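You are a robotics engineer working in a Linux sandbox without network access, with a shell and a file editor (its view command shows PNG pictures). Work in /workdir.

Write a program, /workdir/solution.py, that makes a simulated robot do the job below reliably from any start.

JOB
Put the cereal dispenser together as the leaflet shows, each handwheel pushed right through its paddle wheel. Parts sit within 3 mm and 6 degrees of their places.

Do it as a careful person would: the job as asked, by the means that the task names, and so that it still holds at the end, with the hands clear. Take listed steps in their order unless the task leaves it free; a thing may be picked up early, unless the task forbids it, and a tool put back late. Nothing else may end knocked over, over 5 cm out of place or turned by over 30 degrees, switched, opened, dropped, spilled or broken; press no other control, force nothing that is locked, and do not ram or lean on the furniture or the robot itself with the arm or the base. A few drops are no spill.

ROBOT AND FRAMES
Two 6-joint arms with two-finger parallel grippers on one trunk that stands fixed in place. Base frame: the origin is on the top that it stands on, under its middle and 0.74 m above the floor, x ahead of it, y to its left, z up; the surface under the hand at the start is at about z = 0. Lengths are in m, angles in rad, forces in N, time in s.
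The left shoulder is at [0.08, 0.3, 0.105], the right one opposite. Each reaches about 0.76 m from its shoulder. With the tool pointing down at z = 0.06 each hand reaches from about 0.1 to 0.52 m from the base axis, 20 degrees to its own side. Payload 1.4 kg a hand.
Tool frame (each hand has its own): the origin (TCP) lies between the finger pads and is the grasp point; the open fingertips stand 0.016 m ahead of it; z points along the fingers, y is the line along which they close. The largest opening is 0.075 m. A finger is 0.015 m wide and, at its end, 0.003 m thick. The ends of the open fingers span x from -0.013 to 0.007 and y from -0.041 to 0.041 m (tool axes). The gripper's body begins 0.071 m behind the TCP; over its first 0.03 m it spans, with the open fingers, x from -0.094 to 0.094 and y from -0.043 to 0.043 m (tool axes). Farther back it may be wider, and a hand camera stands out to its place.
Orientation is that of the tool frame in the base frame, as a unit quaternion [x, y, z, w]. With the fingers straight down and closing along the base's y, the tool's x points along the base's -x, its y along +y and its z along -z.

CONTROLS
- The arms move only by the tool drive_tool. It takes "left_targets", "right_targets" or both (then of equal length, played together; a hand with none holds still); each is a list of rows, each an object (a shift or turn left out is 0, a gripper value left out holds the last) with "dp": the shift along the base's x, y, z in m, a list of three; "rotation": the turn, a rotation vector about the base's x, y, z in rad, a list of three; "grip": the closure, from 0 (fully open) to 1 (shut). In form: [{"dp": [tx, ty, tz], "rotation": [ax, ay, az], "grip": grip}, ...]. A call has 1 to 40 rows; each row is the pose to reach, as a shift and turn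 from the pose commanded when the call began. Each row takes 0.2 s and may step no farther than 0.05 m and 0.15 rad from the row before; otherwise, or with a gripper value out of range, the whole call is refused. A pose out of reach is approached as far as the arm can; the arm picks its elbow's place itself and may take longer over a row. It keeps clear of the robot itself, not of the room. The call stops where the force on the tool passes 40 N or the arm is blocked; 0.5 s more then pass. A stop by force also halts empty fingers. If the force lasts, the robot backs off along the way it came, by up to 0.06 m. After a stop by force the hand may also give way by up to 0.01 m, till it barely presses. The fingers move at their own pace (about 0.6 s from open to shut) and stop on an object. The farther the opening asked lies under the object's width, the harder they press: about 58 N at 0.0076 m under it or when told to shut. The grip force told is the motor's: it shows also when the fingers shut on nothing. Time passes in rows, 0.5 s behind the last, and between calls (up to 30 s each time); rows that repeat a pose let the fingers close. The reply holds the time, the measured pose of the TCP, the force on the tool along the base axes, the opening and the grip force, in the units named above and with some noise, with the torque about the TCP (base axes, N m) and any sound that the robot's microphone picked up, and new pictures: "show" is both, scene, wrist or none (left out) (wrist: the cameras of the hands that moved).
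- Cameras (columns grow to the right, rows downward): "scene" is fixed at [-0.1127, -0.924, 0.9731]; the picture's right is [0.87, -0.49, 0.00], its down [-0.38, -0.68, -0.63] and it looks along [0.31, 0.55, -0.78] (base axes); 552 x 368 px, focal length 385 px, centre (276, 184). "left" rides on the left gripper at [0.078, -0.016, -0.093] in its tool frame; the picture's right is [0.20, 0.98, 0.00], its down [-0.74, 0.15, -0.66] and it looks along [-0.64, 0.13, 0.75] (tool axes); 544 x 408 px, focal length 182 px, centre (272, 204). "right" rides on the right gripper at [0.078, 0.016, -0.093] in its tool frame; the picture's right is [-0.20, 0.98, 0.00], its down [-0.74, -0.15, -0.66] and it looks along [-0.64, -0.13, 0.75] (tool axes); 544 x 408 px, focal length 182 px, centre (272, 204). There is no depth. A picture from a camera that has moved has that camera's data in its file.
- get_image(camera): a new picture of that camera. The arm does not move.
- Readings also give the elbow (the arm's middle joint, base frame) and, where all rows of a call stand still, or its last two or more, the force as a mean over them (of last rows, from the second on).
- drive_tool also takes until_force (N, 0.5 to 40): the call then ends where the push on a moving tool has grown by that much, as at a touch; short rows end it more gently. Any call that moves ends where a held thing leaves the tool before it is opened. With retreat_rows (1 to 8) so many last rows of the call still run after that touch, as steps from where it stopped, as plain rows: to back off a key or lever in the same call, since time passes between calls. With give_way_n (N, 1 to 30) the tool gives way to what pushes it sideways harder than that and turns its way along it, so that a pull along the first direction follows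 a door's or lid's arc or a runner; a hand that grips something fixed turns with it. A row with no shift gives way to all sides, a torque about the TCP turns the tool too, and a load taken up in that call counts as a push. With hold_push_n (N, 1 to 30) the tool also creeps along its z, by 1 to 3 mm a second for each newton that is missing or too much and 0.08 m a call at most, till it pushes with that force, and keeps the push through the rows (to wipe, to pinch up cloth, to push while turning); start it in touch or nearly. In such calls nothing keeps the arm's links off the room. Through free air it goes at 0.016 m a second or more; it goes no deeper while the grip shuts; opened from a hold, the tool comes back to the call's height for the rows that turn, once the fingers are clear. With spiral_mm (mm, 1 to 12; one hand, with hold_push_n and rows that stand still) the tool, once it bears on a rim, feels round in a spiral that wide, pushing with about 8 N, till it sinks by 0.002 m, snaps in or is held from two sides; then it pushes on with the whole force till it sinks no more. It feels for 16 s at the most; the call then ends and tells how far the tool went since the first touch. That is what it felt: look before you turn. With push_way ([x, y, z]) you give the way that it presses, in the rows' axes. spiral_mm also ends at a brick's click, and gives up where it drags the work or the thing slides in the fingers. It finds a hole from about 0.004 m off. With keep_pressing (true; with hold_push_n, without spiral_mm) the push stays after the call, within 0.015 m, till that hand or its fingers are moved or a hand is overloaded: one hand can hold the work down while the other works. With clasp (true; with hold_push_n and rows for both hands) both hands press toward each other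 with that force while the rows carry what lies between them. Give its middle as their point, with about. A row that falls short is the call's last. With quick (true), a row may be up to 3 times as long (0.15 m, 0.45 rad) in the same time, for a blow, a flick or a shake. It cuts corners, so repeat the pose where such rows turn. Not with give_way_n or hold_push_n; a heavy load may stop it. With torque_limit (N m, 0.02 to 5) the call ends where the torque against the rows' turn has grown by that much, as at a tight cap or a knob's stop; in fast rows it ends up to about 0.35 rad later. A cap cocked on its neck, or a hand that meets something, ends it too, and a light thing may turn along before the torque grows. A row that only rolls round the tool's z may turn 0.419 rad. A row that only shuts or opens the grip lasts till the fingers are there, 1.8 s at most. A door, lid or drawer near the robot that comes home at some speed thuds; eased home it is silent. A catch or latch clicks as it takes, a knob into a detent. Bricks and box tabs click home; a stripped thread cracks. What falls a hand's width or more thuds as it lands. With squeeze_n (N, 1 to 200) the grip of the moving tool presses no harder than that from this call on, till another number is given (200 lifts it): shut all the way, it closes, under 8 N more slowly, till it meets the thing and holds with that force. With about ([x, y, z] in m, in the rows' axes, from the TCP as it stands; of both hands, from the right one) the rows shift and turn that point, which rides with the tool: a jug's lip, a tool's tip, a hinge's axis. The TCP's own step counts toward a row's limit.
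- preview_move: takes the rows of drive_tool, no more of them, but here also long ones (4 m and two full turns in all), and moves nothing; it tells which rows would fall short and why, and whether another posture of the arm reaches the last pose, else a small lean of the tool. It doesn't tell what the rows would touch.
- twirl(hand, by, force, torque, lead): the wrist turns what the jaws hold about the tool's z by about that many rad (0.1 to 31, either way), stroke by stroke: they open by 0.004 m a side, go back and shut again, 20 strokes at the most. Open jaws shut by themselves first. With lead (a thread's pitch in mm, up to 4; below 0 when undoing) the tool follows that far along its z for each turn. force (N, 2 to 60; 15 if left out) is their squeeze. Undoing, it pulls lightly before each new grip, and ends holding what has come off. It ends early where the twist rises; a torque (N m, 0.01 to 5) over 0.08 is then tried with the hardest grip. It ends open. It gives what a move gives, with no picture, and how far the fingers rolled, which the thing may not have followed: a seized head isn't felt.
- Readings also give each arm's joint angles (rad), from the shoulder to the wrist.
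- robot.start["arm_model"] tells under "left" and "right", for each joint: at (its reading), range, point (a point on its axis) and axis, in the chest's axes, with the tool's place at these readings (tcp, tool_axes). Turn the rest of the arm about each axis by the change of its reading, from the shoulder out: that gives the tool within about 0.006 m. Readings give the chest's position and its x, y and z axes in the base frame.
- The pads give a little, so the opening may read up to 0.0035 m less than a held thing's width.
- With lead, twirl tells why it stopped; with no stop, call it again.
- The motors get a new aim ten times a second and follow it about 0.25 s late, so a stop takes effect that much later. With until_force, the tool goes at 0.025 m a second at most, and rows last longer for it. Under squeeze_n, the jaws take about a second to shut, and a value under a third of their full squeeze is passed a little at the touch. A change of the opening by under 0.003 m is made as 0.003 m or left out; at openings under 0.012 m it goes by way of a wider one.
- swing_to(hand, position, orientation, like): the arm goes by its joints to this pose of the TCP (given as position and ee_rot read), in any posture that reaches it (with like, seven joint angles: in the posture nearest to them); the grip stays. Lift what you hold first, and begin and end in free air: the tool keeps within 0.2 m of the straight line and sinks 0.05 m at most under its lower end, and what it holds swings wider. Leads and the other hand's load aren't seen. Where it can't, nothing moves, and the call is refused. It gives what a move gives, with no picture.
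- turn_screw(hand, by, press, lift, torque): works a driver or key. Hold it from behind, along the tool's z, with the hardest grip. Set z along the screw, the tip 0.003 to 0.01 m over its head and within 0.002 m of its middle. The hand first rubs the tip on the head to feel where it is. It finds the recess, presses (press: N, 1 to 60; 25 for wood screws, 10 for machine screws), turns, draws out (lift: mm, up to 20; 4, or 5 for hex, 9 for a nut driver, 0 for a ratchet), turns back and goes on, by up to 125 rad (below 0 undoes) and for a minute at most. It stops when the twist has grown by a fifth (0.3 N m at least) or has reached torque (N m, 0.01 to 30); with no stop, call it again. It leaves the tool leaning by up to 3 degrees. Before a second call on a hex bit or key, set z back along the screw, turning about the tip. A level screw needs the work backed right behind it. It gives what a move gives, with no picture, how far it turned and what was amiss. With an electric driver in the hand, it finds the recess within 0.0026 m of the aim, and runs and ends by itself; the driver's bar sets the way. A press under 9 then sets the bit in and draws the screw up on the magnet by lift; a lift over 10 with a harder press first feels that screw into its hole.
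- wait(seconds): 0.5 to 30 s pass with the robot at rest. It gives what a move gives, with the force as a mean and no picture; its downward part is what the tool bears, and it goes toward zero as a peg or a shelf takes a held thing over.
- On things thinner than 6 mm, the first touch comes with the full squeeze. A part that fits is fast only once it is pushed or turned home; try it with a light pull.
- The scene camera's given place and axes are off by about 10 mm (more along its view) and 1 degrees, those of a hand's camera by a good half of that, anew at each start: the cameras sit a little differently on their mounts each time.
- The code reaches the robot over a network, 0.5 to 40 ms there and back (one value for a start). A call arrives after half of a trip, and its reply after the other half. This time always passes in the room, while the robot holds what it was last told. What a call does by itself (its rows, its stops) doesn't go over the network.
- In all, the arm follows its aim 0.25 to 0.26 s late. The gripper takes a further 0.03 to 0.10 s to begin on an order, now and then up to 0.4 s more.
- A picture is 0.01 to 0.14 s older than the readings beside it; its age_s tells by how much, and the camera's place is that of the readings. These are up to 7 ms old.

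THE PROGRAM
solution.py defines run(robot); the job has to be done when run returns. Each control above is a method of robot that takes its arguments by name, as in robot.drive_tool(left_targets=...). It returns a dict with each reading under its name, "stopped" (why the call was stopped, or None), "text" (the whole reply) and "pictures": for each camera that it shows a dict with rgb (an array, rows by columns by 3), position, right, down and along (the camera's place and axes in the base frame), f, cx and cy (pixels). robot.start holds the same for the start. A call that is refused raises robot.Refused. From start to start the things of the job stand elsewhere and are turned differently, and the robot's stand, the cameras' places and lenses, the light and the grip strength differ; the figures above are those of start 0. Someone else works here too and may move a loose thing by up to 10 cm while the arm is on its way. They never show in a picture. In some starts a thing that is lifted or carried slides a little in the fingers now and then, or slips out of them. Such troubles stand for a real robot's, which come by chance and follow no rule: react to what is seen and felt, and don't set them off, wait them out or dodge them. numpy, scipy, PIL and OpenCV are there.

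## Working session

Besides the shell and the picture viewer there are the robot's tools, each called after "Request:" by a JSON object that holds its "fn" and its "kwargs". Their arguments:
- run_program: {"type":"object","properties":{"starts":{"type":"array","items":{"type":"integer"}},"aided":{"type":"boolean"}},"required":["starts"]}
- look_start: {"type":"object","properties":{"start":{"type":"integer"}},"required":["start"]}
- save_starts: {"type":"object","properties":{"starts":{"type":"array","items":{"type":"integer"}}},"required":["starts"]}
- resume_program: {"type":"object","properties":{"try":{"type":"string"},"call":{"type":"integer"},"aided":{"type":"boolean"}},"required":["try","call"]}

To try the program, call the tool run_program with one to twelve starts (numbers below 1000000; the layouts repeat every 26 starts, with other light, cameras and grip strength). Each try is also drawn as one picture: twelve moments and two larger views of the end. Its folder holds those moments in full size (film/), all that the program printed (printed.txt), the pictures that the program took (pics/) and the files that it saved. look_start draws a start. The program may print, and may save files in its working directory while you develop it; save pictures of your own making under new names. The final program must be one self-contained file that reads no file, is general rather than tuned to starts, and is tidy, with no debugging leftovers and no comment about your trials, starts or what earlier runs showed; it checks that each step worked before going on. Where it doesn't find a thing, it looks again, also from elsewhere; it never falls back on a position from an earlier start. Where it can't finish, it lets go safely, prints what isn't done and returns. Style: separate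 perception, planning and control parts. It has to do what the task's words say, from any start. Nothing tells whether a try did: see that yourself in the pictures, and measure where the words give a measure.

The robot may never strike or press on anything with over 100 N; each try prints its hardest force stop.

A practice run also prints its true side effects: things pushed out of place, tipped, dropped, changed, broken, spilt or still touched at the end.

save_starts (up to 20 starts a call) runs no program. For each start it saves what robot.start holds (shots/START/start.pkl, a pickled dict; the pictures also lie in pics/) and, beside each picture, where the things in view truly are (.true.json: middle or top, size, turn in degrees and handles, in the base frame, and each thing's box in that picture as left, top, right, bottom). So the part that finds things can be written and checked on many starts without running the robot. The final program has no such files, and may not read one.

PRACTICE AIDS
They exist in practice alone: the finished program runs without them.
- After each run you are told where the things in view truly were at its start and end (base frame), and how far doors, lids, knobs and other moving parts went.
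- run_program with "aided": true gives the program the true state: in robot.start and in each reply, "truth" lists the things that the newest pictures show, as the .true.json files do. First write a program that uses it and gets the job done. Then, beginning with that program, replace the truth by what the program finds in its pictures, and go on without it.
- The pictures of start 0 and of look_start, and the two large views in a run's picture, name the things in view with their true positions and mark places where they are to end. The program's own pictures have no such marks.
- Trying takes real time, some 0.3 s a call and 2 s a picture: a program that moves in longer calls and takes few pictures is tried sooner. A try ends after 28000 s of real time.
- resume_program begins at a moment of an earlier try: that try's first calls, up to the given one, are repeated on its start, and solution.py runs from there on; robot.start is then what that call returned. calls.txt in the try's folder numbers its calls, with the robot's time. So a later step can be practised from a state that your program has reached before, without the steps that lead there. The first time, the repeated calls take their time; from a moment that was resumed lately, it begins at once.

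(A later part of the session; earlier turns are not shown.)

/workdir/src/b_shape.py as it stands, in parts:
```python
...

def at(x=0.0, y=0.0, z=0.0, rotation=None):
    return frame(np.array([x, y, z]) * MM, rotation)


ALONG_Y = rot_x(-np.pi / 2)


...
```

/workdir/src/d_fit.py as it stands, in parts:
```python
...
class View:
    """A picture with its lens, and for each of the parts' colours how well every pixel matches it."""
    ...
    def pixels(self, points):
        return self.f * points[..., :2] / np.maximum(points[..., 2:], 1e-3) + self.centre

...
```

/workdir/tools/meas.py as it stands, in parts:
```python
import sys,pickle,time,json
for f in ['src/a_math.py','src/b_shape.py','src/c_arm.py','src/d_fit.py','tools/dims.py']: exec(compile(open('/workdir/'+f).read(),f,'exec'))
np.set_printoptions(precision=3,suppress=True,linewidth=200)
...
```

View /workdir/view/a.png

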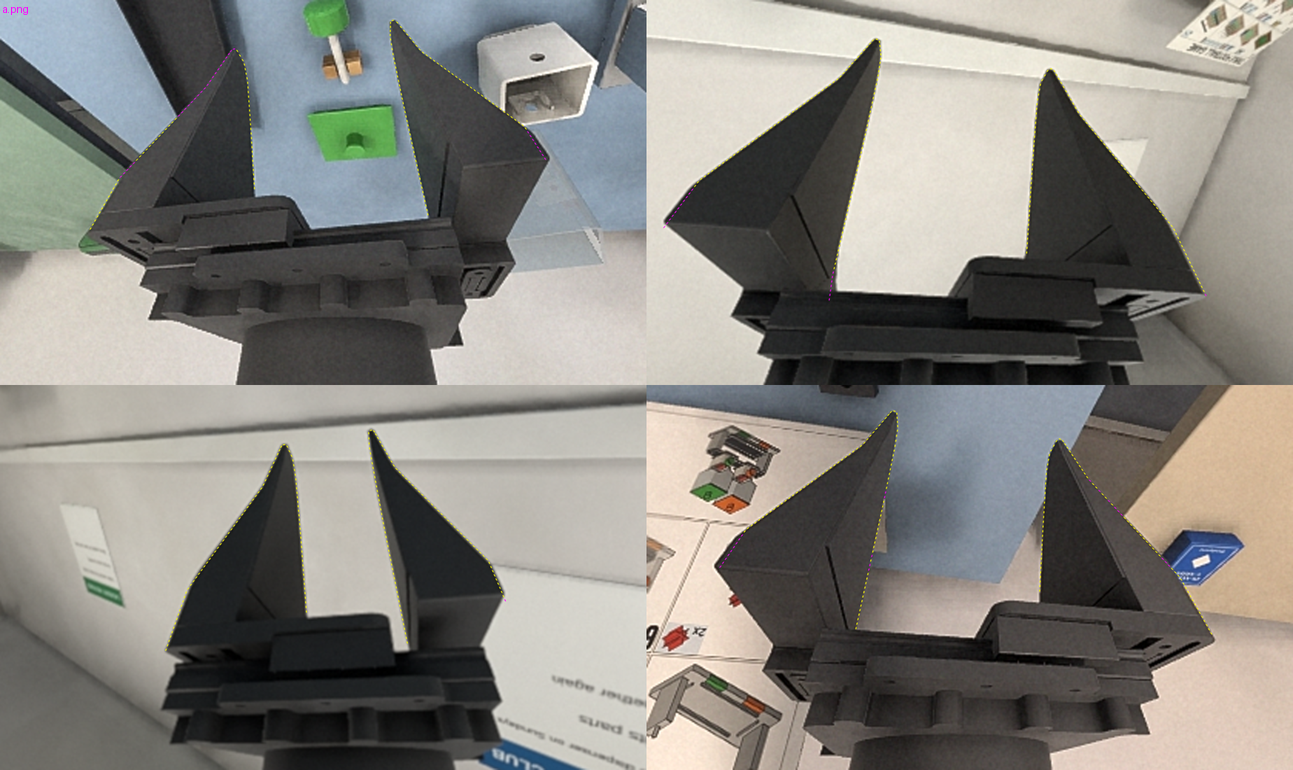

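```bash
cd /workdir && export OMP_NUM_THREADS=1 OPENBLAS_NUM_THREADS=1 && mkdir -p old && cp -r src old/src0 && sed -i "s#'src/a_math.py','src/b_shape.py','src/c_arm.py','src/d_fit.py'#'old/src0/a_math.py','old/src0/b_shape.py','old/src0/c_arm.py','old/src0/d_fit.py'#" tools/meas.py && cat > src/a_math.py <<'E'
"""Assembles the cereal dispenser in the leaflet's order."""
import cv2
import numpy as np
from scipy.spatial.transform import Rotation

# ======================================================================================
# Geometry (poses are 4 x 4 matrices; most functions also take stacks of them)
# ======================================================================================

MM = 0.001
DEG = np.pi / 180
UP = np.array([0.0, 0.0, 1.0])


def rot_about(axis, angle):
    i, j = (axis + 1) % 3, (axis + 2) % 3
    out = np.zeros(np.shape(angle) + (3, 3))
    out[..., axis, axis] = 1
    out[..., i, i] = out[..., j, j] = np.cos(angle)
    out[..., j, i] = np.sin(angle)
    out[..., i, j] = -out[..., j, i]
    return out


def rot_x(angle):
    return rot_about(0, angle)


def rot_y(angle):
    return rot_about(1, angle)


def rot_z(angle):
    return rot_about(2, angle)


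def rot_exp(vector):
    return cv2.Rodrigues(np.asarray(vector, float))[0]


def rot_log(matrix):
    return Rotation.from_matrix(matrix).as_rotvec()


def frame(position=(0, 0, 0), rotation=np.eye(3)):
    pose = np.zeros(np.broadcast_shapes(np.shape(position)[:-1], np.shape(rotation)[:-2]) + (4, 4))
    pose[..., :3, :3], pose[..., :3, 3], pose[..., 3, 3] = rotation, position, 1
    return pose


def at(x=0.0, y=0.0, z=0.0, rotation=np.eye(3)):
    """A pose from millimetres."""
    return frame(np.array([x, y, z]) * MM, rotation)


def turned(rotation):
    return frame(rotation=rotation)


def inverse(pose):
    back = np.swapaxes(pose[..., :3, :3], -1, -2)
    return frame(-(back @ pose[..., :3, 3:])[..., 0], back)


def carry(pose, points):
    moved = np.asarray(points) @ np.swapaxes(pose[..., :3, :3], -1, -2)
    return moved + (pose[..., None, :3, 3] if pose.ndim > 2 else pose[:3, 3])


def nudged(pose, twist):
    """The pose shifted and turned in its own axes."""
    return pose @ frame(twist[:3], rot_exp(twist[3:]))


def offset(start, end):
    """The twist, in the axes of start, that takes start to end."""
    step = inverse(start) @ end
    return np.concatenate([step[..., :3, 3], rot_log(step[..., :3, :3])], -1)


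def shifted(pose, shift):
    return frame(pose[..., :3, 3] + shift, pose[..., :3, :3])


def blend(start, end, share):
    return nudged(start, share * offset(start, end))


def skew(v):
    return np.array([[0, -v[2], v[1]], [v[2], 0, -v[0]], [-v[1], v[0], 0]])


def adjoint(pose):
    """Maps a twist in the pose's own axes to the same motion in its parent's axes."""
    out = np.zeros((6, 6))
    out[:3, :3] = out[3:, 3:] = pose[:3, :3]
    out[:3, 3:] = skew(pose[:3, 3]) @ pose[:3, :3]
    return out


def spread(shift, turn):
    """Standard deviations of a twist from millimetres and degrees, each one number or three."""
    return np.r_[np.broadcast_to(shift, 3) * MM, np.broadcast_to(turn, 3) * DEG]


def norm(v):
    return np.linalg.norm(v, axis=-1)


def unit(v):
    return v / np.maximum(norm(v), 1e-12)[..., None]


def ramp(values, low, high):
    return np.clip((values - low) / (high - low), 0, 1)


def apart(a, b):
    return norm(a[..., :3, 3] - b[..., :3, 3])


def angle_between(a, b):
    return np.arccos(np.clip((np.sum(a[..., :3, :3] * b[..., :3, :3], (-1, -2)) - 1) / 2, -1, 1))
E
python3 - <<'E'
s=open('/workdir/src/b_shape.py').read()
s=s.replace('''def at(x=0.0, y=0.0, z=0.0, rotation=None):
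    return frame(np.array([x, y, z]) * MM, rotation)


ALONG_Y = rot_x(-np.pi / 2)
''','''ALONG_Y = turned(rot_x(-np.pi / 2))
''')
open('/workdir/src/b_shape.py','w').write(s)
E
cat > src/c_arm.py <<'E'


# ======================================================================================
# The arms' geometry
# ======================================================================================

SIDES = {"right": 1, "left": -1}
LOWER = np.array([-2.583, -1.535, 0.035, -1.535, 0.035, -2.059])
UPPER = np.array([3.019, 2.059, 3.054, 1.535, 3.106, 2.059])
UPPER_ARM, FOREARM, WRIST_DROP = 0.264, np.array([0.245, 0.0, 0.06]), 0.074
WRIST_TO_TOOL = np.array([-0.044, 0.0, -0.1662])
FINGERS_DOWN = np.diag([-1.0, 1.0, -1.0])
WIDEST = 0.075

FINGER_BALLS = np.array([  # x, distance outside the pad, z, radius
    (3.5, 1.5, 13.5, 2.5), (-3, 1.5, 13.5, 2.5), (-9, 2, 8, 3), (3, 2.5, 3, 3.5), (-16, 3, -2, 4),
    (1, 4.5, -12, 5.5), (-25, 4.5, -12, 5.5), (-2, 8, -29, 9), (-21, 8, -29, 9), (-40, 8, -31, 9),
    (-6, 12, -54, 13), (-32, 12, -54, 13), (-58, 12, -56, 13), (-82, 12, -67, 13)]) * MM
BODY_BALLS = np.array(  # x, y toward the camera's side, z, radius
    [(x, y, -84, 16) for x in (-8, -44, -80) for y in (-33, 0, 33)]
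    + [(-44, 0, -115, 33), (-44, 0, -145, 33), (5, 5, -110, 11), (30, 9, -106, 11), (55, 13, -102, 11),
       (83, 17, -99, 21)]) * MM
LINK_RADII = np.array([38, 36, 36, 44, 36, 34, 34, 34, 38, 40, 36]) * MM
FINGER_COUNT = 2 * len(FINGER_BALLS)


def arm_root(hand):
    return np.array([0.06, -0.3 * SIDES[hand], 0.105])


def arm_chain(hand, q):
    """A point on each joint's axis, the axes, and the tool's pose."""
    s, q = SIDES[hand], np.moveaxis(q, -1, 0)
    turn = rot_z(s * q[0])
    shoulder = arm_root(hand) + 0.02 * turn[..., 0]
    elbow = shoulder + UPPER_ARM * (turn @ rot_y(q[1]))[..., 2]
    wrist = elbow + turn @ rot_y(q[1] + q[2] - np.pi / 2) @ FOREARM
    pitched = turn @ rot_y(q[1] + q[2] + q[3] - np.pi)
    knuckle = wrist - WRIST_DROP * pitched[..., 2]
    rolled = pitched @ rot_x(-s * (q[4] - np.pi / 2)) @ rot_z(-s * q[5])
    points = np.stack([shoulder - 0.02 * turn[..., 0], shoulder, elbow, wrist, knuckle, knuckle], -2)
    axes = np.stack([s * turn[..., 2]] + 3 * [turn[..., 1]] + [-s * pitched[..., 0], -s * rolled[..., 2]], -2)
    return points, axes, frame(knuckle + rolled @ WRIST_TO_TOOL, rolled @ FINGERS_DOWN)


def tool_pose(hand, q):
    return arm_chain(hand, q)[2]


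def jacobian(hand, q, pose):
    """The twist of a pose that rides on the tool, in its own axes, for a turn of each joint."""
    points, axes, _ = arm_chain(hand, q)
    return np.r_[(np.cross(axes, pose[:3, 3] - points) @ pose[:3, :3]).T, (axes @ pose[:3, :3]).T]


def joints_for(hand, pose):
    """Joint angles for a tool pose, with the elbow up; the elbow is straight beyond the arm's length."""
    s, rolled = SIDES[hand], pose[..., :3, :3] @ FINGERS_DOWN
    x, y, z = np.moveaxis(pose[..., :3, 3] - rolled @ WRIST_TO_TOOL - arm_root(hand), -1, 0)
    heading = np.arctan2(y, x)
    local = rot_z(-heading) @ rolled
    lean = np.arcsin(np.clip(-local[..., 1, 2], -1, 1))
    pitch, roll = np.arctan2(local[..., 0, 2], local[..., 2, 2]), np.arctan2(local[..., 1, 0], local[..., 1, 1])
    out, up = np.hypot(x, y) - 0.02 + WRIST_DROP * np.sin(pitch), z + WRIST_DROP * np.cos(pitch)
    forearm = norm(FOREARM)
    cosine = np.clip((out ** 2 + up ** 2 - UPPER_ARM ** 2 - forearm ** 2) / (2 * UPPER_ARM * forearm), -1, 1)
    bend = np.arccos(cosine)
    shoulder = np.arctan2(out, up) - np.arctan2(forearm * np.sin(bend), UPPER_ARM + forearm * cosine)
    elbow = bend + np.arctan2(FOREARM[2], FOREARM[0])
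    return np.stack([s * heading, shoulder, elbow, pitch + np.pi - shoulder - elbow, np.pi / 2 - s * lean, -s * roll], -1)


def joint_room(q):
    """How far the joints are from their stops, the elbow from being straight and the wrist from locking."""
    stops = np.minimum(q - LOWER, UPPER - q).min(-1)
    return np.minimum(stops, np.minimum(q[..., 2] - 0.5, 1.2 - np.abs(q[..., 4] - np.pi / 2)) / 2)


def gripper_balls(hand, opening):
    """Balls (x, y, z, radius) that fill the fingers, then the gripper's body and camera."""
    finger = FINGER_BALLS + [0, opening / 2, 0, 0]
    return np.concatenate([finger, finger * [1, -1, 1, 1], BODY_BALLS * [1, SIDES[hand], 1, 1]])


def link_centres(points, axes):
    """Centres of the balls that fill the upper arm, the forearm and the wrist."""
    shoulder, elbow, wrist, knuckle = (points[..., k, :] for k in (1, 2, 3, 4))
    across = unit(np.cross(wrist - elbow, axes[..., 2, :]))
    crook = elbow + 0.23 * (wrist - elbow) + 0.045 * across
    ahead = np.cross(axes[..., 3, :], unit(wrist - knuckle))
    centres = [shoulder + share * (elbow - shoulder) for share in (0.3, 0.53, 0.76, 1.0)]
    centres += [crook + share * (wrist - crook) for share in (0.0, 0.25, 0.5, 0.75, 1.0)]
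    return np.stack(centres + [knuckle, knuckle + 0.06 * ahead], -2)


def arm_balls(hand, q, opening):
    points, axes, tool = arm_chain(hand, q)
    gripper = gripper_balls(hand, opening)
    centres = np.concatenate([carry(tool, gripper[:, :3]), link_centres(points, axes)], -2)
    return centres, np.r_[gripper[:, 3], LINK_RADII]
E
cat > /tmp/t.py <<'E'
import pickle
for f in ['src/a_math.py','src/b_shape.py','src/c_arm.py']: exec(open(f).read())
exec(open('src/d_fit.py').read())
L=pickle.load(open('runs/007_start9/log.pkl','rb'))
ims=[]
for i in (86,88,90,94):
    r=L[i-1][1]; v=View(L[i][1]['pictures']['left']); q=np.delete(r['right_joint angles'],2)
    C,R=arm_balls('right',q,r['right_finger_gap']); P=carry(inverse(v.told_pose),C)
    im=cv2.resize((255*(v.rgb/255)**.7).astype(np.uint8),None,fx=2.5,fy=2.5,interpolation=cv2.INTER_CUBIC)
    sh=np.array([0,0])
    for p,rad in zip(P,R):
        d=unit(p); a=unit(np.cross(d,[0,1,0])); b=np.cross(d,a); t=np.linspace(0,6.3,24)[:,None]
        cv2.polylines(im,[((v.pixels(p+rad*(np.cos(t)*a+np.sin(t)*b))+.5)*2.5).astype(np.int32)],True,(255,255,0),1)
    ims.append(im[::-1,::-1][330:960,620:])
cv2.imwrite('view/a.png',np.vstack([np.hstack(ims[:2]),np.hstack(ims[2:])])[...,::-1])
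q=np.random.default_rng(0).uniform(-.5,.5,(5,6))+[0,0.3,1.3,1,1.57,0]
print(np.abs(joints_for('left',tool_pose('left',q))-q).max())
E
python3 /tmp/t.py
```

```text
6.661338147750939e-16
```

View /workdir/view/a.png

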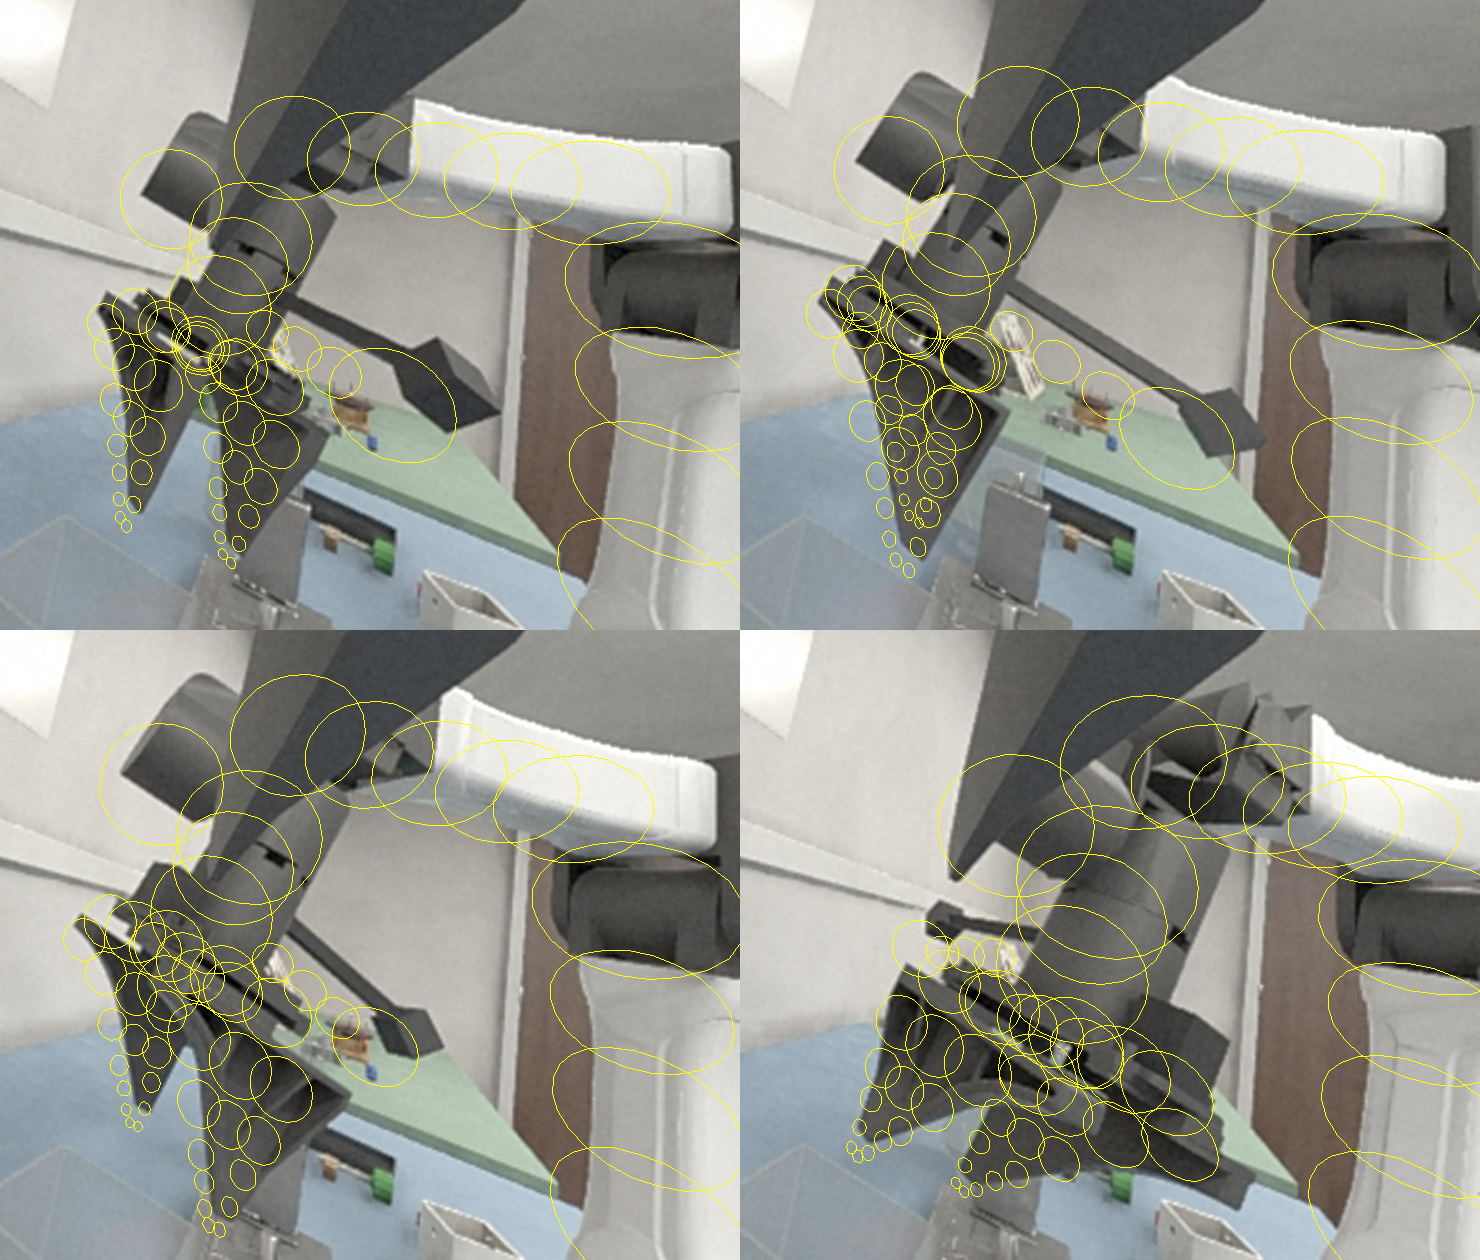

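```bash
cd /workdir && df -h . | tail -1 && export OMP_NUM_THREADS=1 OPENBLAS_NUM_THREADS=1 && python3 - <<'E'
s=open('src/c_arm.py').read()
s=s.replace('''(5, 5, -110, 11), (30, 9, -106, 11), (55, 13, -102, 11),
       (83, 17, -99, 21)])''','''(5, 5, -121, 11), (32, 9, -116, 11), (58, 13, -110, 11),
       (87, 17, -103, 22)])''').replace("0.045 * across","0.055 * across")
open('src/c_arm.py','w').write(s)
E
cat > solution.py <<'E'
import pickle
for f in ['a_math','b_shape','c_arm']: exec(open('/workdir/src/'+f+'.py').read())
LOG=[]
class A:
    def __init__(s,robot,h): s.robot,s.h=robot,h; s.read(robot.start); s.cmd=s.q.copy()
    def read(s,r): s.q=np.delete(r[s.h+'_joint angles'],2); s.r=r
    def rows(s,qs,grip=None,hold=0):
        out=[]; a=s.cmd
        for b in qs:
            n=1
            while True:
                P=tool_pose(s.h,np.linspace(a,b,n+1))
                if apart(P[1:],P[:-1]).max()<.04 and angle_between(P[1:],P[:-1]).max()<.13: break
                n+=1
            out+=list(P[1:]); a=b
        out+=[out[-1]]*hold
        T=tool_pose(s.h,s.cmd)
        rr=[dict(dp=list(P[:3,3]-T[:3,3]),rotation=list(rot_log(P[:3,:3]@T[:3,:3].T))) for P in out]
        if grip is not None:
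            for r in rr: r['grip']=grip
        r=s.robot.drive_tool(**{s.h+'_targets':rr}); s.cmd=np.array(qs[-1]); s.read(r); r['cmd']=s.cmd.copy(); LOG.append((s.h,r))
        if r['stopped']: print(r['stopped'])
    def swing(s,q):
        T=tool_pose(s.h,q)
        r=s.robot.swing_to(hand=s.h,position=list(T[:3,3]),orientation=list(Rotation.from_matrix(T[:3,:3]).as_quat()),like=list(np.insert(q,2,0))); s.cmd=q.copy(); s.read(r)
def sq(h,az,r=.16,z=.215,p=22):
    R=rot_z(az*DEG); o=arm_root(h)*[1,1,0]
    return joints_for(h,frame(o+R@[r,0,z],R@rot_y(-p*DEG)@FINGERS_DOWN))
def run(robot):
    LOG.append(('start',robot.start))
    arms={h:A(robot,h) for h in SIDES}
    for h,a in arms.items():
        T=tool_pose(h,a.q); az=a.q[0]*SIDES[h]/DEG
        up=joints_for(h,frame(T[:3,3]+[0,0,.085],rot_z(az*DEG)@rot_y(-22*DEG)@rot_z(-az*DEG)@T[:3,:3]))
        a.rows([joints_for(h,shifted(T,[0,0,.015])),up,sq(h,az)]); a.swing(sq(h,az))
        print(h,np.round(joint_room(up),2),np.round(a.cmd/DEG))
    def pic(c): LOG.append(('pic',robot.get_image(camera=c)))
    for h,azs in (('left',(-55,-15,25)),('right',(70,35,0,-35,-70))):
        a=arms[h]
        for k,az in enumerate(azs):
            a.rows([sq(h,az)],grip=[0,1,.5][k%3],hold=3); pic(h)
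    pic('scene')
    a=arms['right']; rng=np.random.default_rng(1)
    band=np.array([.4,1.1,1.1,1.4,1.1,.9])*DEG
    if 1:
      for base in (sq('right',0,.2,.2,20),):
        a.rows([base]); T=tool_pose('right',base); side=np.sign(a.cmd-a.q)
        for k in range(10):
            T2=shifted(T,rng.normal(size=3)*[.002,.006][k%2]); qt=joints_for('right',T2); errs=[]
            for it in range(4):
                e=qt-a.q; mv=np.abs(e)>.1*DEG; new=np.where(mv,np.sign(e),side)
                a.rows([a.cmd+np.where(mv,e,0)+(new-side)*band*.8]); side=new
                LOG[-1][1]['qt']=qt
                errs.append(apart(tool_pose('right',a.q),T2)*1000)
            print(np.round(errs,1),np.round((qt-a.q)/DEG,2))
    pickle.dump(LOG,open('log.pkl','wb'))
E
```

```text
/dev/vda        252G  1.7G   80G   3% /
```

Request:
{"fn": "run_program", "kwargs": {"starts": [0,7,12,17], "aided": true}}

```text
start 0: the program ran to its end; ended at 58 s after 62 calls; force stops 0; side effects: none; picture: runs/008_start0/film.png
truly, at the start (base frame, m): dispenser stand middle [0.274, -0.309, 0.065], turned -90.0 degrees; crumb tray middle [0.34, -0.752, 0.01], turned 3.0 degrees; dispenser bridge middle [0.278, 0.175, 0.006], turned -12.0 degrees; dispenser chute middle [0.095, -0.132, 0.033], turned -93.0 degrees; paddle wheel middle [0.121, -0.037, 0.019], turned -99.0 degrees; orange handwheel middle [0.217, 0.062, 0.017], turned -90.0 degrees; cereal hopper middle [0.371, -0.089, 0.065], turned -103.0 degrees; orange hopper lid middle [0.34, 0.041, 0.016], turned -88.0 degrees; dispenser chute middle [0.136, -0.48, 0.033], turned -67.0 degrees; paddle wheel middle [0.18, -0.593, 0.019], turned -53.0 degrees; green handwheel middle [0.217, -0.662, 0.017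], turned -90.0 degrees; cereal hopper middle [0.436, -0.412, 0.065], turned -97.0 degrees; green hopper lid middle [0.396, -0.609, 0.016], turned -84.0 degrees; dispenser leaflet middle [0.581, 0.105, 0.133], turned -86.0 degrees; card deck middle [0.585, 0.62, 0.01], turned -83.0 degrees
truly, at the end (base frame, m): dispenser stand middle [0.274, -0.309, 0.065], turned -90.0 degrees; crumb tray middle [0.34, -0.752, 0.01], turned 3.0 degrees; dispenser bridge middle [0.278, 0.175, 0.006], turned -12.0 degrees; dispenser chute middle [0.095, -0.132, 0.033], turned -93.0 degrees; paddle wheel middle [0.121, -0.037, 0.019], turned -99.0 degrees; orange handwheel middle [0.217, 0.062, 0.017], turned -90.0 degrees; cereal hopper middle [0.371, -0.089, 0.065], turned -103.0 degrees; orange hopper lid middle [0.34, 0.041, 0.016], turned -88.0 degrees; dispenser chute middle [0.136, -0.48, 0.033], turned -67.0 degrees; paddle wheel middle [0.18, -0.593, 0.019], turned -53.0 degrees; green handwheel middle [0.217, -0.662, 0.017], turned -90.0 degrees; cereal hopper middle [0.436, -0.412, 0.065], turned -97.0 degrees; green hopper lid middle [0.396, -0.609, 0.016], turned -84.0 degrees
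right 0.26 [  1. -30. 105.  83.  90.  -0.]
left 0.3 [  1. -30. 105.  83.  90.  -0.]
[4.5 2.  1.9 1.3] [-0.06 -0.55  0.19 -0.29  0.28  0.31]
[2.9 2.8 1.9 1.7] [ 0.16 -0.6   0.41 -0.12  0.07  0.28]
[2.  1.7 0.3 1.4] [-0.15  0.13  0.21 -0.19 -0.29 -0.06]
[3.3 1.5 1.4 2.7] [ 0.17  0.62  0.04 -0.11 -0.11  0.16]
[1.7 0.7 2.3 3.1] [ 0.01 -0.31 -0.46  0.17  0.18  0.08]
[0.6 2.  1.8 1.3] [-0.1  -0.2  -0.04 -0.01  0.24  0.18]
[0.8 1.8 1.4 2.1] [-0.05 -0.66  0.36 -0.01  0.16 -0.15]
[2.9 1.5 1.9 2. ] [ 0.03  0.65 -0.1   0.07  0.02  0.39]
[2.2 4.3 2.8 1.4] [ 0.28 -0.43  0.1  -0.04  0.09  0.18]
[1.2 3.1 1.5 0.7] [ 0.    0.17 -0.02 -0.06 -0.05 -0.02]

start 7: the program ran to its end; ended at 58 s after 62 calls; force stops 0; side effects: none; picture: runs/008_start7/film.png
truly, at the start (base frame, m): dispenser stand middle [0.191, -0.196, 0.065], turned -91.0 degrees; crumb tray middle [0.187, -0.698, 0.01], turned 2.0 degrees; dispenser bridge middle [0.268, 0.281, 0.006], turned 11.0 degrees; dispenser chute middle [0.189, 0.002, 0.033], turned -92.0 degrees; paddle wheel middle [0.219, 0.085, 0.019], turned -77.0 degrees; orange handwheel middle [0.217, 0.162, 0.017], turned -90.0 degrees; cereal hopper middle [0.387, -0.031, 0.065], turned -76.0 degrees; orange hopper lid middle [0.345, 0.121, 0.016], turned -116.0 degrees; dispenser chute middle [0.222, -0.387, 0.033], turned -87.0 degrees; paddle wheel middle [0.332, -0.417, 0.019], turned -79.0 degrees; green handwheel middle [0.217, -0.562, 0.017], turned -90.0 degrees; cereal hopper middle [0.325, -0.318, 0.065], turned -94.0 degrees; green hopper lid middle [0.442, -0.537, 0.016], turned -83.0 degrees; dispenser leaflet middle [0.582, 0.134, 0.133], turned -94.0 degrees
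truly, at the end (base frame, m): dispenser stand middle [0.222, -0.192, 0.065], turned -90.0 degrees; crumb tray middle [0.187, -0.698, 0.01], turned 2.0 degrees; dispenser bridge middle [0.268, 0.281, 0.006], turned 11.0 degrees; dispenser chute middle [0.189, 0.002, 0.033], turned -92.0 degrees; paddle wheel middle [0.219, 0.085, 0.019], turned -77.0 degrees; orange handwheel middle [0.217, 0.162, 0.017], turned -90.0 degrees; cereal hopper middle [0.387, -0.031, 0.065], turned -76.0 degrees; orange hopper lid middle [0.345, 0.121, 0.016], turned -116.0 degrees; dispenser chute middle [0.222, -0.387, 0.033], turned -87.0 degrees; paddle wheel middle [0.332, -0.417, 0.019], turned -79.0 degrees; green handwheel middle [0.217, -0.562, 0.017], turned -90.0 degrees; cereal hopper middle [0.325, -0.318, 0.065], turned -94.0 degrees; green hopper lid middle [0.442, -0.537, 0.016], turned -83.0 degrees
right 0.25 [  1. -30. 105.  83.  90.  -0.]
left 0.28 [  1. -30. 105.  83.  90.  -0.]
[1.8 2.  0.7 2.2] [-0.18  0.25  0.3  -0.18 -0.35 -0.1 ]
[1.2 2.  2.4 2.9] [-0.02 -0.6  -0.1   0.28 -0.21  0.05]
[2.2 2.5 2.5 2.4] [ 0.36  0.13  0.21  0.1  -0.17  0.05]
[3.  2.9 1.8 1.6] [ 0.17  0.1   0.21  0.   -0.11 -0.12]
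[1.5 1.3 0.6 0.6] [ 0.01  0.09 -0.06 -0.06  0.07  0.02]
[2.8 1.9 0.3 2. ] [ 0.19  0.25  0.24 -0.01  0.24 -0.05]
[0.8 4.1 2.2 1.5] [-0.05 -0.31  0.18  0.1  -0.18 -0.04]
[1.7 3.5 1.7 0.7] [-0.09 -0.15  0.02 -0.05  0.13  0.17]
[2.7 3.7 1.2 1.8] [-0.23  0.26  0.1  -0.16 -0.02 -0.33]
[3.  2.2 1.1 2.2] [-0.11  0.34  0.1   0.23  0.36  0.21]

start 12: the program ran to its end; ended at 57 s after 62 calls; force stops 0; side effects: none; picture: runs/008_start12/film.png
truly, at the start (base frame, m): dispenser stand middle [0.275, -0.195, 0.065], turned -81.0 degrees; crumb tray middle [0.16, -0.705, 0.01], turned -32.0 degrees; dispenser bridge middle [0.297, 0.307, 0.006], turned 11.0 degrees; dispenser chute middle [0.2, 0.01, 0.033], turned -92.0 degrees; paddle wheel middle [0.102, 0.061, 0.019], turned -82.0 degrees; orange handwheel middle [0.217, 0.162, 0.017], turned -90.0 degrees; cereal hopper middle [0.325, 0.015, 0.065], turned -90.0 degrees; orange hopper lid middle [0.348, 0.152, 0.016], turned -108.0 degrees; dispenser chute middle [0.138, -0.383, 0.033], turned -76.0 degrees; paddle wheel middle [0.161, -0.467, 0.019], turned -95.0 degrees; green handwheel middle [0.217, -0.562, 0.017], turned -90.0 degrees; cereal hopper middle [0.325, -0.418, 0.065], turned -95.0 degrees; green hopper lid middle [0.361, -0.536, 0.016], turned -94.0 degrees; dispenser leaflet middle [0.599, 0.146, 0.133], turned -87.0 degrees
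truly, at the end (base frame, m): dispenser stand middle [0.275, -0.195, 0.065], turned -81.0 degrees; crumb tray middle [0.16, -0.705, 0.01], turned -32.0 degrees; dispenser bridge middle [0.297, 0.307, 0.006], turned 11.0 degrees; paddle wheel middle [0.102, 0.061, 0.019], turned -82.0 degrees; orange handwheel middle [0.217, 0.162, 0.017], turned -90.0 degrees; cereal hopper middle [0.325, 0.015, 0.065], turned -90.0 degrees; orange hopper lid middle [0.348, 0.152, 0.016], turned -108.0 degrees; dispenser chute middle [0.138, -0.383, 0.033], turned -76.0 degrees; paddle wheel middle [0.161, -0.467, 0.019], turned -95.0 degrees; green handwheel middle [0.217, -0.562, 0.017], turned -90.0 degrees; cereal hopper middle [0.325, -0.418, 0.065], turned -95.0 degrees; green hopper lid middle [0.361, -0.536, 0.016], turned -94.0 degrees
right 0.27 [  1. -30. 105.  83.  90.  -0.]
left 0.25 [  1. -30. 105.  83.  90.  -0.]
[1.2 1.6 1.2 1.8] [-0.06  0.25  0.19 -0.18  0.05 -0.04]
[1.5 3.  2.6 1.8] [-0.02 -0.37 -0.1  -0.    0.3   0.45]
[2.1 1.3 1.1 0.6] [ 0.19 -0.1   0.09 -0.02 -0.   -0.17]
[1.9 1.  1.2 2.1] [ 0.22  0.5   0.04 -0.11  0.29  0.05]
[1.4 1.  0.8 0.7] [ 0.07 -0.03 -0.06 -0.06 -0.05  0.02]
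[0.7 1.1 1.4 0.8] [ 0.19  0.08 -0.04  0.1   0.01  0.24]
[1.3 1.  1.1 0.8] [-0.05  0.15  0.07 -0.01 -0.07 -0.15]
[3.1 0.6 3.1 1.9] [-0.09 -0.15 -0.32  0.18 -0.15 -0.12]
[1.6 0.8 0.9 1.3] [-0.12 -0.14 -0.18  0.01 -0.14 -0.16]
[1.8 2.9 1.5 0.6] [ 0.12 -0.12 -0.02  0.05  0.13  0.21]

start 17: the program ran to its end; ended at 58 s after 62 calls; force stops 0; side effects: none; picture: runs/008_start17/film.png
truly, at the start (base frame, m): dispenser stand middle [0.241, -0.305, 0.065], turned -94.0 degrees; crumb tray middle [0.187, -0.758, 0.01], turned -3.0 degrees; dispenser bridge middle [0.313, 0.204, 0.006], turned 2.0 degrees; dispenser chute middle [0.144, -0.101, 0.033], turned -69.0 degrees; paddle wheel middle [0.225, -0.007, 0.019], turned -90.0 degrees; orange handwheel middle [0.217, 0.062, 0.017], turned -90.0 degrees; cereal hopper middle [0.352, -0.071, 0.065], turned -88.0 degrees; orange hopper lid middle [0.343, 0.048, 0.016], turned -86.0 degrees; dispenser chute middle [0.113, -0.444, 0.033], turned -111.0 degrees; paddle wheel middle [0.185, -0.576, 0.019], turned -91.0 degrees; green handwheel middle [0.217, -0.662, 0.017], turned -90.0 degrees; cereal hopper middle [0.393, -0.513, 0.065], turned -63.0 degrees; green hopper lid middle [0.384, -0.661, 0.016], turned -102.0 degrees; dispenser leaflet middle [0.585, 0.127, 0.133], turned -87.0 degrees; card deck middle [0.585, 0.62, 0.01], turned -83.0 degrees
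truly, at the end (base frame, m): dispenser stand middle [0.241, -0.305, 0.065], turned -94.0 degrees; crumb tray middle [0.187, -0.758, 0.01], turned -3.0 degrees; dispenser bridge middle [0.313, 0.204, 0.006], turned 2.0 degrees; dispenser chute middle [0.144, -0.101, 0.033], turned -69.0 degrees; paddle wheel middle [0.225, -0.007, 0.019], turned -90.0 degrees; cereal hopper middle [0.352, -0.071, 0.065], turned -88.0 degrees; orange hopper lid middle [0.343, 0.048, 0.016], turned -86.0 degrees; dispenser chute middle [0.113, -0.444, 0.033], turned -111.0 degrees; paddle wheel middle [0.185, -0.576, 0.019], turned -91.0 degrees; green handwheel middle [0.217, -0.662, 0.017], turned -90.0 degrees; cereal hopper middle [0.393, -0.513, 0.065], turned -63.0 degrees; green hopper lid middle [0.384, -0.661, 0.016], turned -102.0 degrees
right 0.25 [  1. -30. 105.  83.  90.  -0.]
left 0.29 [  1. -30. 105.  83.  90.  -0.]
[1.1 1.4 2.8 2.1] [-0.29  0.25 -0.62  0.34 -0.24 -0.32]
[0.9 1.6 2.5 3.7] [-0.02  0.72  0.3   0.17 -0.1   0.05]
[2.  1.4 1.9 2.2] [ 0.08  0.53 -0.02 -0.02 -0.29  0.05]
[4.8 2.1 2.2 4. ] [-0.12  0.67  0.33  0.29 -0.11  0.05]
[1.7 1.2 1.2 0.9] [ 0.3  -0.03 -0.06 -0.11  0.18  0.08]
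[4.2 2.2 1.4 3.3] [-0.04  0.48  0.36 -0.24  0.13  0.07]
[1.7 3.5 1.2 1.9] [-0.16 -0.54  0.24 -0.01  0.16 -0.15]
[1.5 3.  1.5 2.1] [ 0.25 -0.33 -0.1   0.07 -0.15  0.17]
[4.1 2.5 1.  1.4] [-0.12 -0.14  0.1   0.13  0.09 -0.33]
[3.2 1.6 1.5 1.5] [ 0.    0.28 -0.02 -0.17  0.24  0.21]
```

```bash
cd /workdir && python3 - <<'E'
import pickle,numpy as np
np.set_printoptions(precision=2,suppress=True,linewidth=200)
L=pickle.load(open('runs/008_start0/log.pkl','rb'))
R=[r for h,r in L if h=='right'][-41:]
q=np.degrees([np.delete(r['right_joint angles'],2) for r in R]); c=np.degrees([r['cmd'] for r in R])
for i in range(1,31): print('%.1f'%R[i]['t'],' | '.join('%5.2f %5.2f %5.2f'%(c[i,j]-c[i-1,j],q[i,j]-q[i-1,j],c[i,j]-q[i,j]) for j in range(6)))
print(R[-1]['text'][:1500])
E
```

```text
28.7  0.62  0.52  0.22 |  0.88  1.03  0.54 | -0.67  0.00 -1.07 | -1.15 -0.97 -1.41 |  0.79  0.40  1.01 |  0.76  0.40  0.65
29.4  0.11  0.29  0.04 | -1.91 -0.40 -0.97 | -0.67 -0.86 -0.89 | -0.18 -0.29 -1.31 |  0.39  0.40  1.00 |  0.36  0.69  0.33
30.2 -0.82 -0.29 -0.49 |  2.01  0.29  0.76 |  1.95  0.00  1.06 |  2.35  0.06  0.99 |  0.00  0.34  0.66 | -1.76 -0.52 -0.92
30.9  0.75  0.17  0.09 |  0.00  0.52  0.24 |  0.19  0.00  1.25 |  0.00  0.34  0.64 | -2.11 -0.63 -0.83 |  1.63 -0.11  0.82
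31.7  1.19  0.74  0.53 | -3.85 -2.92 -0.68 |  0.58  0.57  1.26 |  0.86  0.57  0.93 |  2.47  0.52  1.12 |  1.48  1.60  0.70
32.7  0.44  0.57  0.40 |  2.59  1.32  0.59 |  0.00  0.29  0.97 |  0.28  0.23  0.98 |  0.19  0.40  0.91 | -1.56 -0.17 -0.69
33.4 -0.77 -0.17 -0.20 | -2.24 -0.92 -0.74 | -2.04  0.00 -1.07 |  0.00  0.17  0.81 | -1.97 -0.23 -0.83 |  0.00  0.00 -0.69
34.1  0.00 -0.11 -0.08 |  2.19  1.03  0.43 | -0.28 -0.69 -0.66 | -2.36  0.00 -1.55 |  0.00 -0.06 -0.77 |  0.00 -0.23 -0.46
34.9 -1.24 -1.20 -0.12 |  0.59  0.06  0.96 |  1.97  0.29  1.02 | -1.11 -0.97 -1.68 | -0.40 -0.40 -0.78 | -1.03 -0.86 -0.63
35.6  0.00  0.00 -0.12 |  0.53  0.63  0.85 |  0.00  0.11  0.91 | -0.13 -0.52 -1.30 |  0.00 -0.11 -0.66 | -0.17 -0.11 -0.69
36.3  0.00  0.17 -0.29 | -1.86 -0.11 -0.89 | -1.96 -0.11 -0.93 |  2.62  0.29  1.04 |  1.87  0.40  0.81 |  0.00  0.00 -0.69
37.0 -0.21 -0.06 -0.45 |  0.00 -0.11 -0.78 |  0.00 -0.29 -0.65 |  0.00  0.29  0.75 | -2.05  0.00 -1.24 |  0.00  0.00 -0.69
37.8 -0.46 -0.34 -0.57 |  2.66  1.20  0.68 | -0.88 -0.40 -1.12 |  0.12  0.00  0.87 | -0.39 -0.52 -1.12 | -0.35  0.00 -1.05
38.5 -0.12 -0.17 -0.51 | -2.06 -0.69 -0.69 | -0.47 -0.52 -1.08 |  0.12  0.00  0.99 |  1.88  0.11  0.65 | -0.35 -0.40 -1.00
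39.2  0.00  0.00 -0.51 |  2.15  0.80  0.66 |  0.00  0.00 -1.08 |  0.12  0.11  0.99 |  0.00  0.00  0.65 |  0.00  0.00 -1.00
40.0  0.00 -0.11 -0.40 | -2.17 -1.03 -0.49 |  0.00  0.00 -1.08 |  0.00  0.11  0.88 |  0.00  0.11  0.53 |  0.00 -0.11 -0.88
40.7  0.00  0.00 -0.40 | -0.37 -0.06 -0.80 |  3.42  1.15  1.19 | -2.98 -0.52 -1.59 | -1.92 -0.34 -1.04 |  0.00 -0.06 -0.82
41.4  0.00  0.00 -0.40 | -0.31 -0.29 -0.83 |  0.51  0.57  1.13 | -0.23 -0.40 -1.42 |  1.94  0.23  0.67 |  0.00  0.00 -0.82
42.2  0.00  0.11 -0.51 |  0.00 -0.23 -0.60 |  0.00  0.52  0.62 |  2.41  0.00  1.00 |  0.00  0.11  0.56 |  0.00  0.00 -0.82
42.9 -0.10 -0.11 -0.50 |  1.96  0.52  0.85 | -2.33 -0.11 -1.60 |  0.17  0.00  1.17 | -1.92 -0.34 -1.02 |  0.00  0.00 -0.82
43.6  0.83  0.29  0.04 |  0.66  0.86  0.64 | -0.84 -1.09 -1.36 | -2.65 -0.29 -1.19 |  2.00  0.34  0.64 |  1.68  0.17  0.68
44.4  0.00  0.00  0.04 | -1.96 -0.29 -1.03 |  2.00  0.00  0.65 | -0.13 -0.11 -1.20 | -1.86 -0.34 -0.88 |  0.00  0.29  0.40
45.2  0.00  0.00  0.04 |  0.00 -0.11 -0.92 |  0.24  0.00  0.89 |  0.00  0.00 -1.20 |  2.00  0.34  0.78 | -1.66 -0.40 -0.86
45.9  0.00  0.00  0.04 |  1.96  0.40  0.64 |  0.24  0.29  0.85 |  0.00  0.00 -1.20 | -1.86 -0.34 -0.74 |  1.62  0.00  0.76
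46.6 -0.97 -0.34 -0.59 | -2.88 -1.38 -0.86 |  0.00  0.11  0.74 |  3.03  0.63  1.20 |  1.92  0.34  0.84 |  0.00  0.40  0.36
47.4  0.00 -0.23 -0.36 |  2.02  0.52  0.64 |  0.00  0.11  0.62 |  0.16  0.29  1.07 | -1.94 -0.34 -0.76 | -1.88 -0.69 -0.83
48.1  0.88  0.23  0.29 | -2.02 -0.63 -0.74 | -1.92 -0.11 -1.18 | -2.37 -0.11 -1.18 |  1.92  0.34  0.82 |  1.69  0.00  0.86
48.9  0.00  0.06  0.23 |  2.13  1.03  0.36 |  0.00 -0.40 -0.78 |  0.00  0.00 -1.18 | -1.94 -0.34 -0.78 |  0.25  0.40  0.71
49.9  2.55  2.12  0.66 | -1.91 -0.40 -1.16 | -1.41 -1.83 -0.36 |  3.51  1.43  0.90 |  2.81  0.80  1.23 |  2.29  1.78  1.22
50.7  0.43  0.80  0.28 |  2.01  0.29  0.56 |  2.18  0.63  1.19 | -2.40 -0.11 -1.39 |  0.25  0.63  0.85 |  0.51  1.20  0.52
t: 58.1
left_position: [0.2086, 0.369, 0.2148]
left_ee_rot: [-0.216, 0.957, 0.047, 0.189]
left_contact_force: [2.2, 0.7, 1.6]
left_torque: [0.02, -0.05, 0.1]
left_finger_gap: 0.038
left_grip_force: 0.0
left_joint angles: [-0.426, -0.515, 0.0, 1.836, 1.428, 1.585, 0.016]
left_elbow: [-0.04, 0.2549, 0.335]
right_position: [0.2567, -0.2989, 0.2016]
right_ee_rot: [-0.001, 0.985, -0.001, 0.174]
right_contact_force: [-0.1, 2.8, -2.8]
right_torque: [-0.06, -0.09, -0.11]
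right_finger_gap: 0.0
right_grip_force: 44.6
right_joint angles: [0.007, -0.384, 0.0, 1.819, 1.356, 1.574, 0.007]
right_elbow: [-0.0189, -0.3009, 0.35]
right joints allow a turn about the tool's z of: [2.269, -2.269]
chest position: [-0.0001, -0.0, 0.105]
chest axes: [[1.0, 0.0, 0.0], [0.0, 1.0, 0.0], [0.0, 0.0, 1.0]]
```

```bash
cd /workdir && python3 - <<'E'
s=open('solution.py').read()
a=s.index("    def pic(c)")
s=s[:a]+'''    a=arms['right']; rng=np.random.default_rng(1)
    band=np.array([.4,.85,1.1,1.25,.95,.85])*DEG; sg=np.array([1,1,-1,1,1,1])
    base=sq('right',0,.2,.2,20); a.rows([base]); T=tool_pose('right',base)
    def raw(qs):
        T=tool_pose('right',a.cmd)
        rr=[dict(dp=list(P[:3,3]-T[:3,3]),rotation=list(rot_log(P[:3,:3]@T[:3,:3].T))) for P in tool_pose('right',np.array(qs))]
        r=robot.drive_tool(right_targets=rr,quick=False); a.cmd=np.array(qs[-1]); a.read(r); return r
    import time
    for name,amps,rep in [('1.0x10',np.linspace(1.2,.8,10),1),('1.6x10',np.linspace(1.8,.8,10),1),('2.2x10',np.linspace(2.2,1,10),1),('2.2x20',np.linspace(2.2,1,20),1),('1.6x20',np.linspace(1.7,1,20),1),('slow1.2x8',np.linspace(1.3,.6,8),2),('slow1.6x14',np.linspace(1.5,.6,14),2)]:
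        E=[];t0=time.time(); s0=a.r['t']
        for k in range(8):
            qt=joints_for('right',shifted(T,rng.normal(size=3)*.004))
            qs=[qt]+[qt+sg*band*A*(-1)**i for i,A in enumerate(amps) for _ in range(rep)]+[qt]
            raw(qs); E.append((a.q-qt)/DEG)
        print(name,'mean',np.round(np.mean(E,0),2),'sd',np.round(np.std(E,0),2),'real %.1f sim %.1f'%((time.time()-t0)/8,(a.r['t']-s0)/8))
    for A in (1,1.3,1.6,2.2):
        E=[]
        for k in range(6):
            s=(-1)**k; raw([base]+[base+s*sg*band*A*(-1)**i for i in range(7)]+[base]); E.append(s*sg*(a.q-base)/DEG)
        print('ripple',A,np.round(np.mean(E,0),2))
'''
open('solution.py','w').write(s)
E
```

```text
(no output)
```

Request:
{"fn": "run_program", "kwargs": {"starts": [17]}}

```text
start 17: the program crashed; ended at 0 s after 0 calls; force stops 0; side effects: none; picture: runs/009_start17/film.png
truly, at the start (base frame, m): dispenser stand middle [0.241, -0.305, 0.065], turned -94.0 degrees; crumb tray middle [0.187, -0.758, 0.01], turned -3.0 degrees; dispenser bridge middle [0.313, 0.204, 0.006], turned 2.0 degrees; dispenser chute middle [0.144, -0.101, 0.033], turned -69.0 degrees; paddle wheel middle [0.225, -0.007, 0.019], turned -90.0 degrees; orange handwheel middle [0.217, 0.062, 0.017], turned -90.0 degrees; cereal hopper middle [0.352, -0.071, 0.065], turned -88.0 degrees; orange hopper lid middle [0.343, 0.048, 0.016], turned -86.0 degrees; dispenser chute middle [0.113, -0.444, 0.033], turned -111.0 degrees; paddle wheel middle [0.185, -0.576, 0.019], turned -91.0 degrees; green handwheel middle [0.217, -0.662, 0.017], turned -90.0 degrees; cereal hopper middle [0.393, -0.513, 0.065], turned -63.0 degrees; green hopper lid middle [0.384,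 -0.661, 0.016], turned -102.0 degrees; dispenser leaflet middle [0.585, 0.127, 0.133], turned -87.0 degrees; card deck middle [0.585, 0.62, 0.01], turned -83.0 degrees
truly, at the end (base frame, m): dispenser stand middle [0.241, -0.305, 0.065], turned -94.0 degrees; crumb tray middle [0.187, -0.758, 0.01], turned -3.0 degrees; dispenser bridge middle [0.313, 0.204, 0.006], turned 2.0 degrees; dispenser chute middle [0.144, -0.101, 0.033], turned -69.0 degrees; paddle wheel middle [0.225, -0.007, 0.019], turned -90.0 degrees; orange handwheel middle [0.217, 0.062, 0.017], turned -90.0 degrees; cereal hopper middle [0.352, -0.071, 0.065], turned -88.0 degrees; orange hopper lid middle [0.343, 0.048, 0.016], turned -86.0 degrees; dispenser chute middle [0.113, -0.444, 0.033], turned -111.0 degrees; paddle wheel middle [0.185, -0.576, 0.019], turned -91.0 degrees; green handwheel middle [0.217, -0.662, 0.017], turned -90.0 degrees; cereal hopper middle [0.393, -0.513, 0.065], turned -63.0 degrees; green hopper lid middle [0.384, -0.661, 0.016], turned -102.0 degrees; dispenser leaflet middle [0.585, 0.127, 0.133], turned -87.0 degrees; card deck middle [0.585, 0.62, 0.01], turned -83.0 degrees
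Traceback (most recent call last):
  File "solution.py", line 31, in run
    arms={h:A(robot,h) for h in SIDES}
            ^
UnboundLocalError: cannot access local variable 'A' where it is not associated with a value
```

```bash
cd /workdir && sed -i 's/^class A:/class Am:/; s/h:A(robot/h:Am(robot/' solution.py
```

```text
(no output)
```

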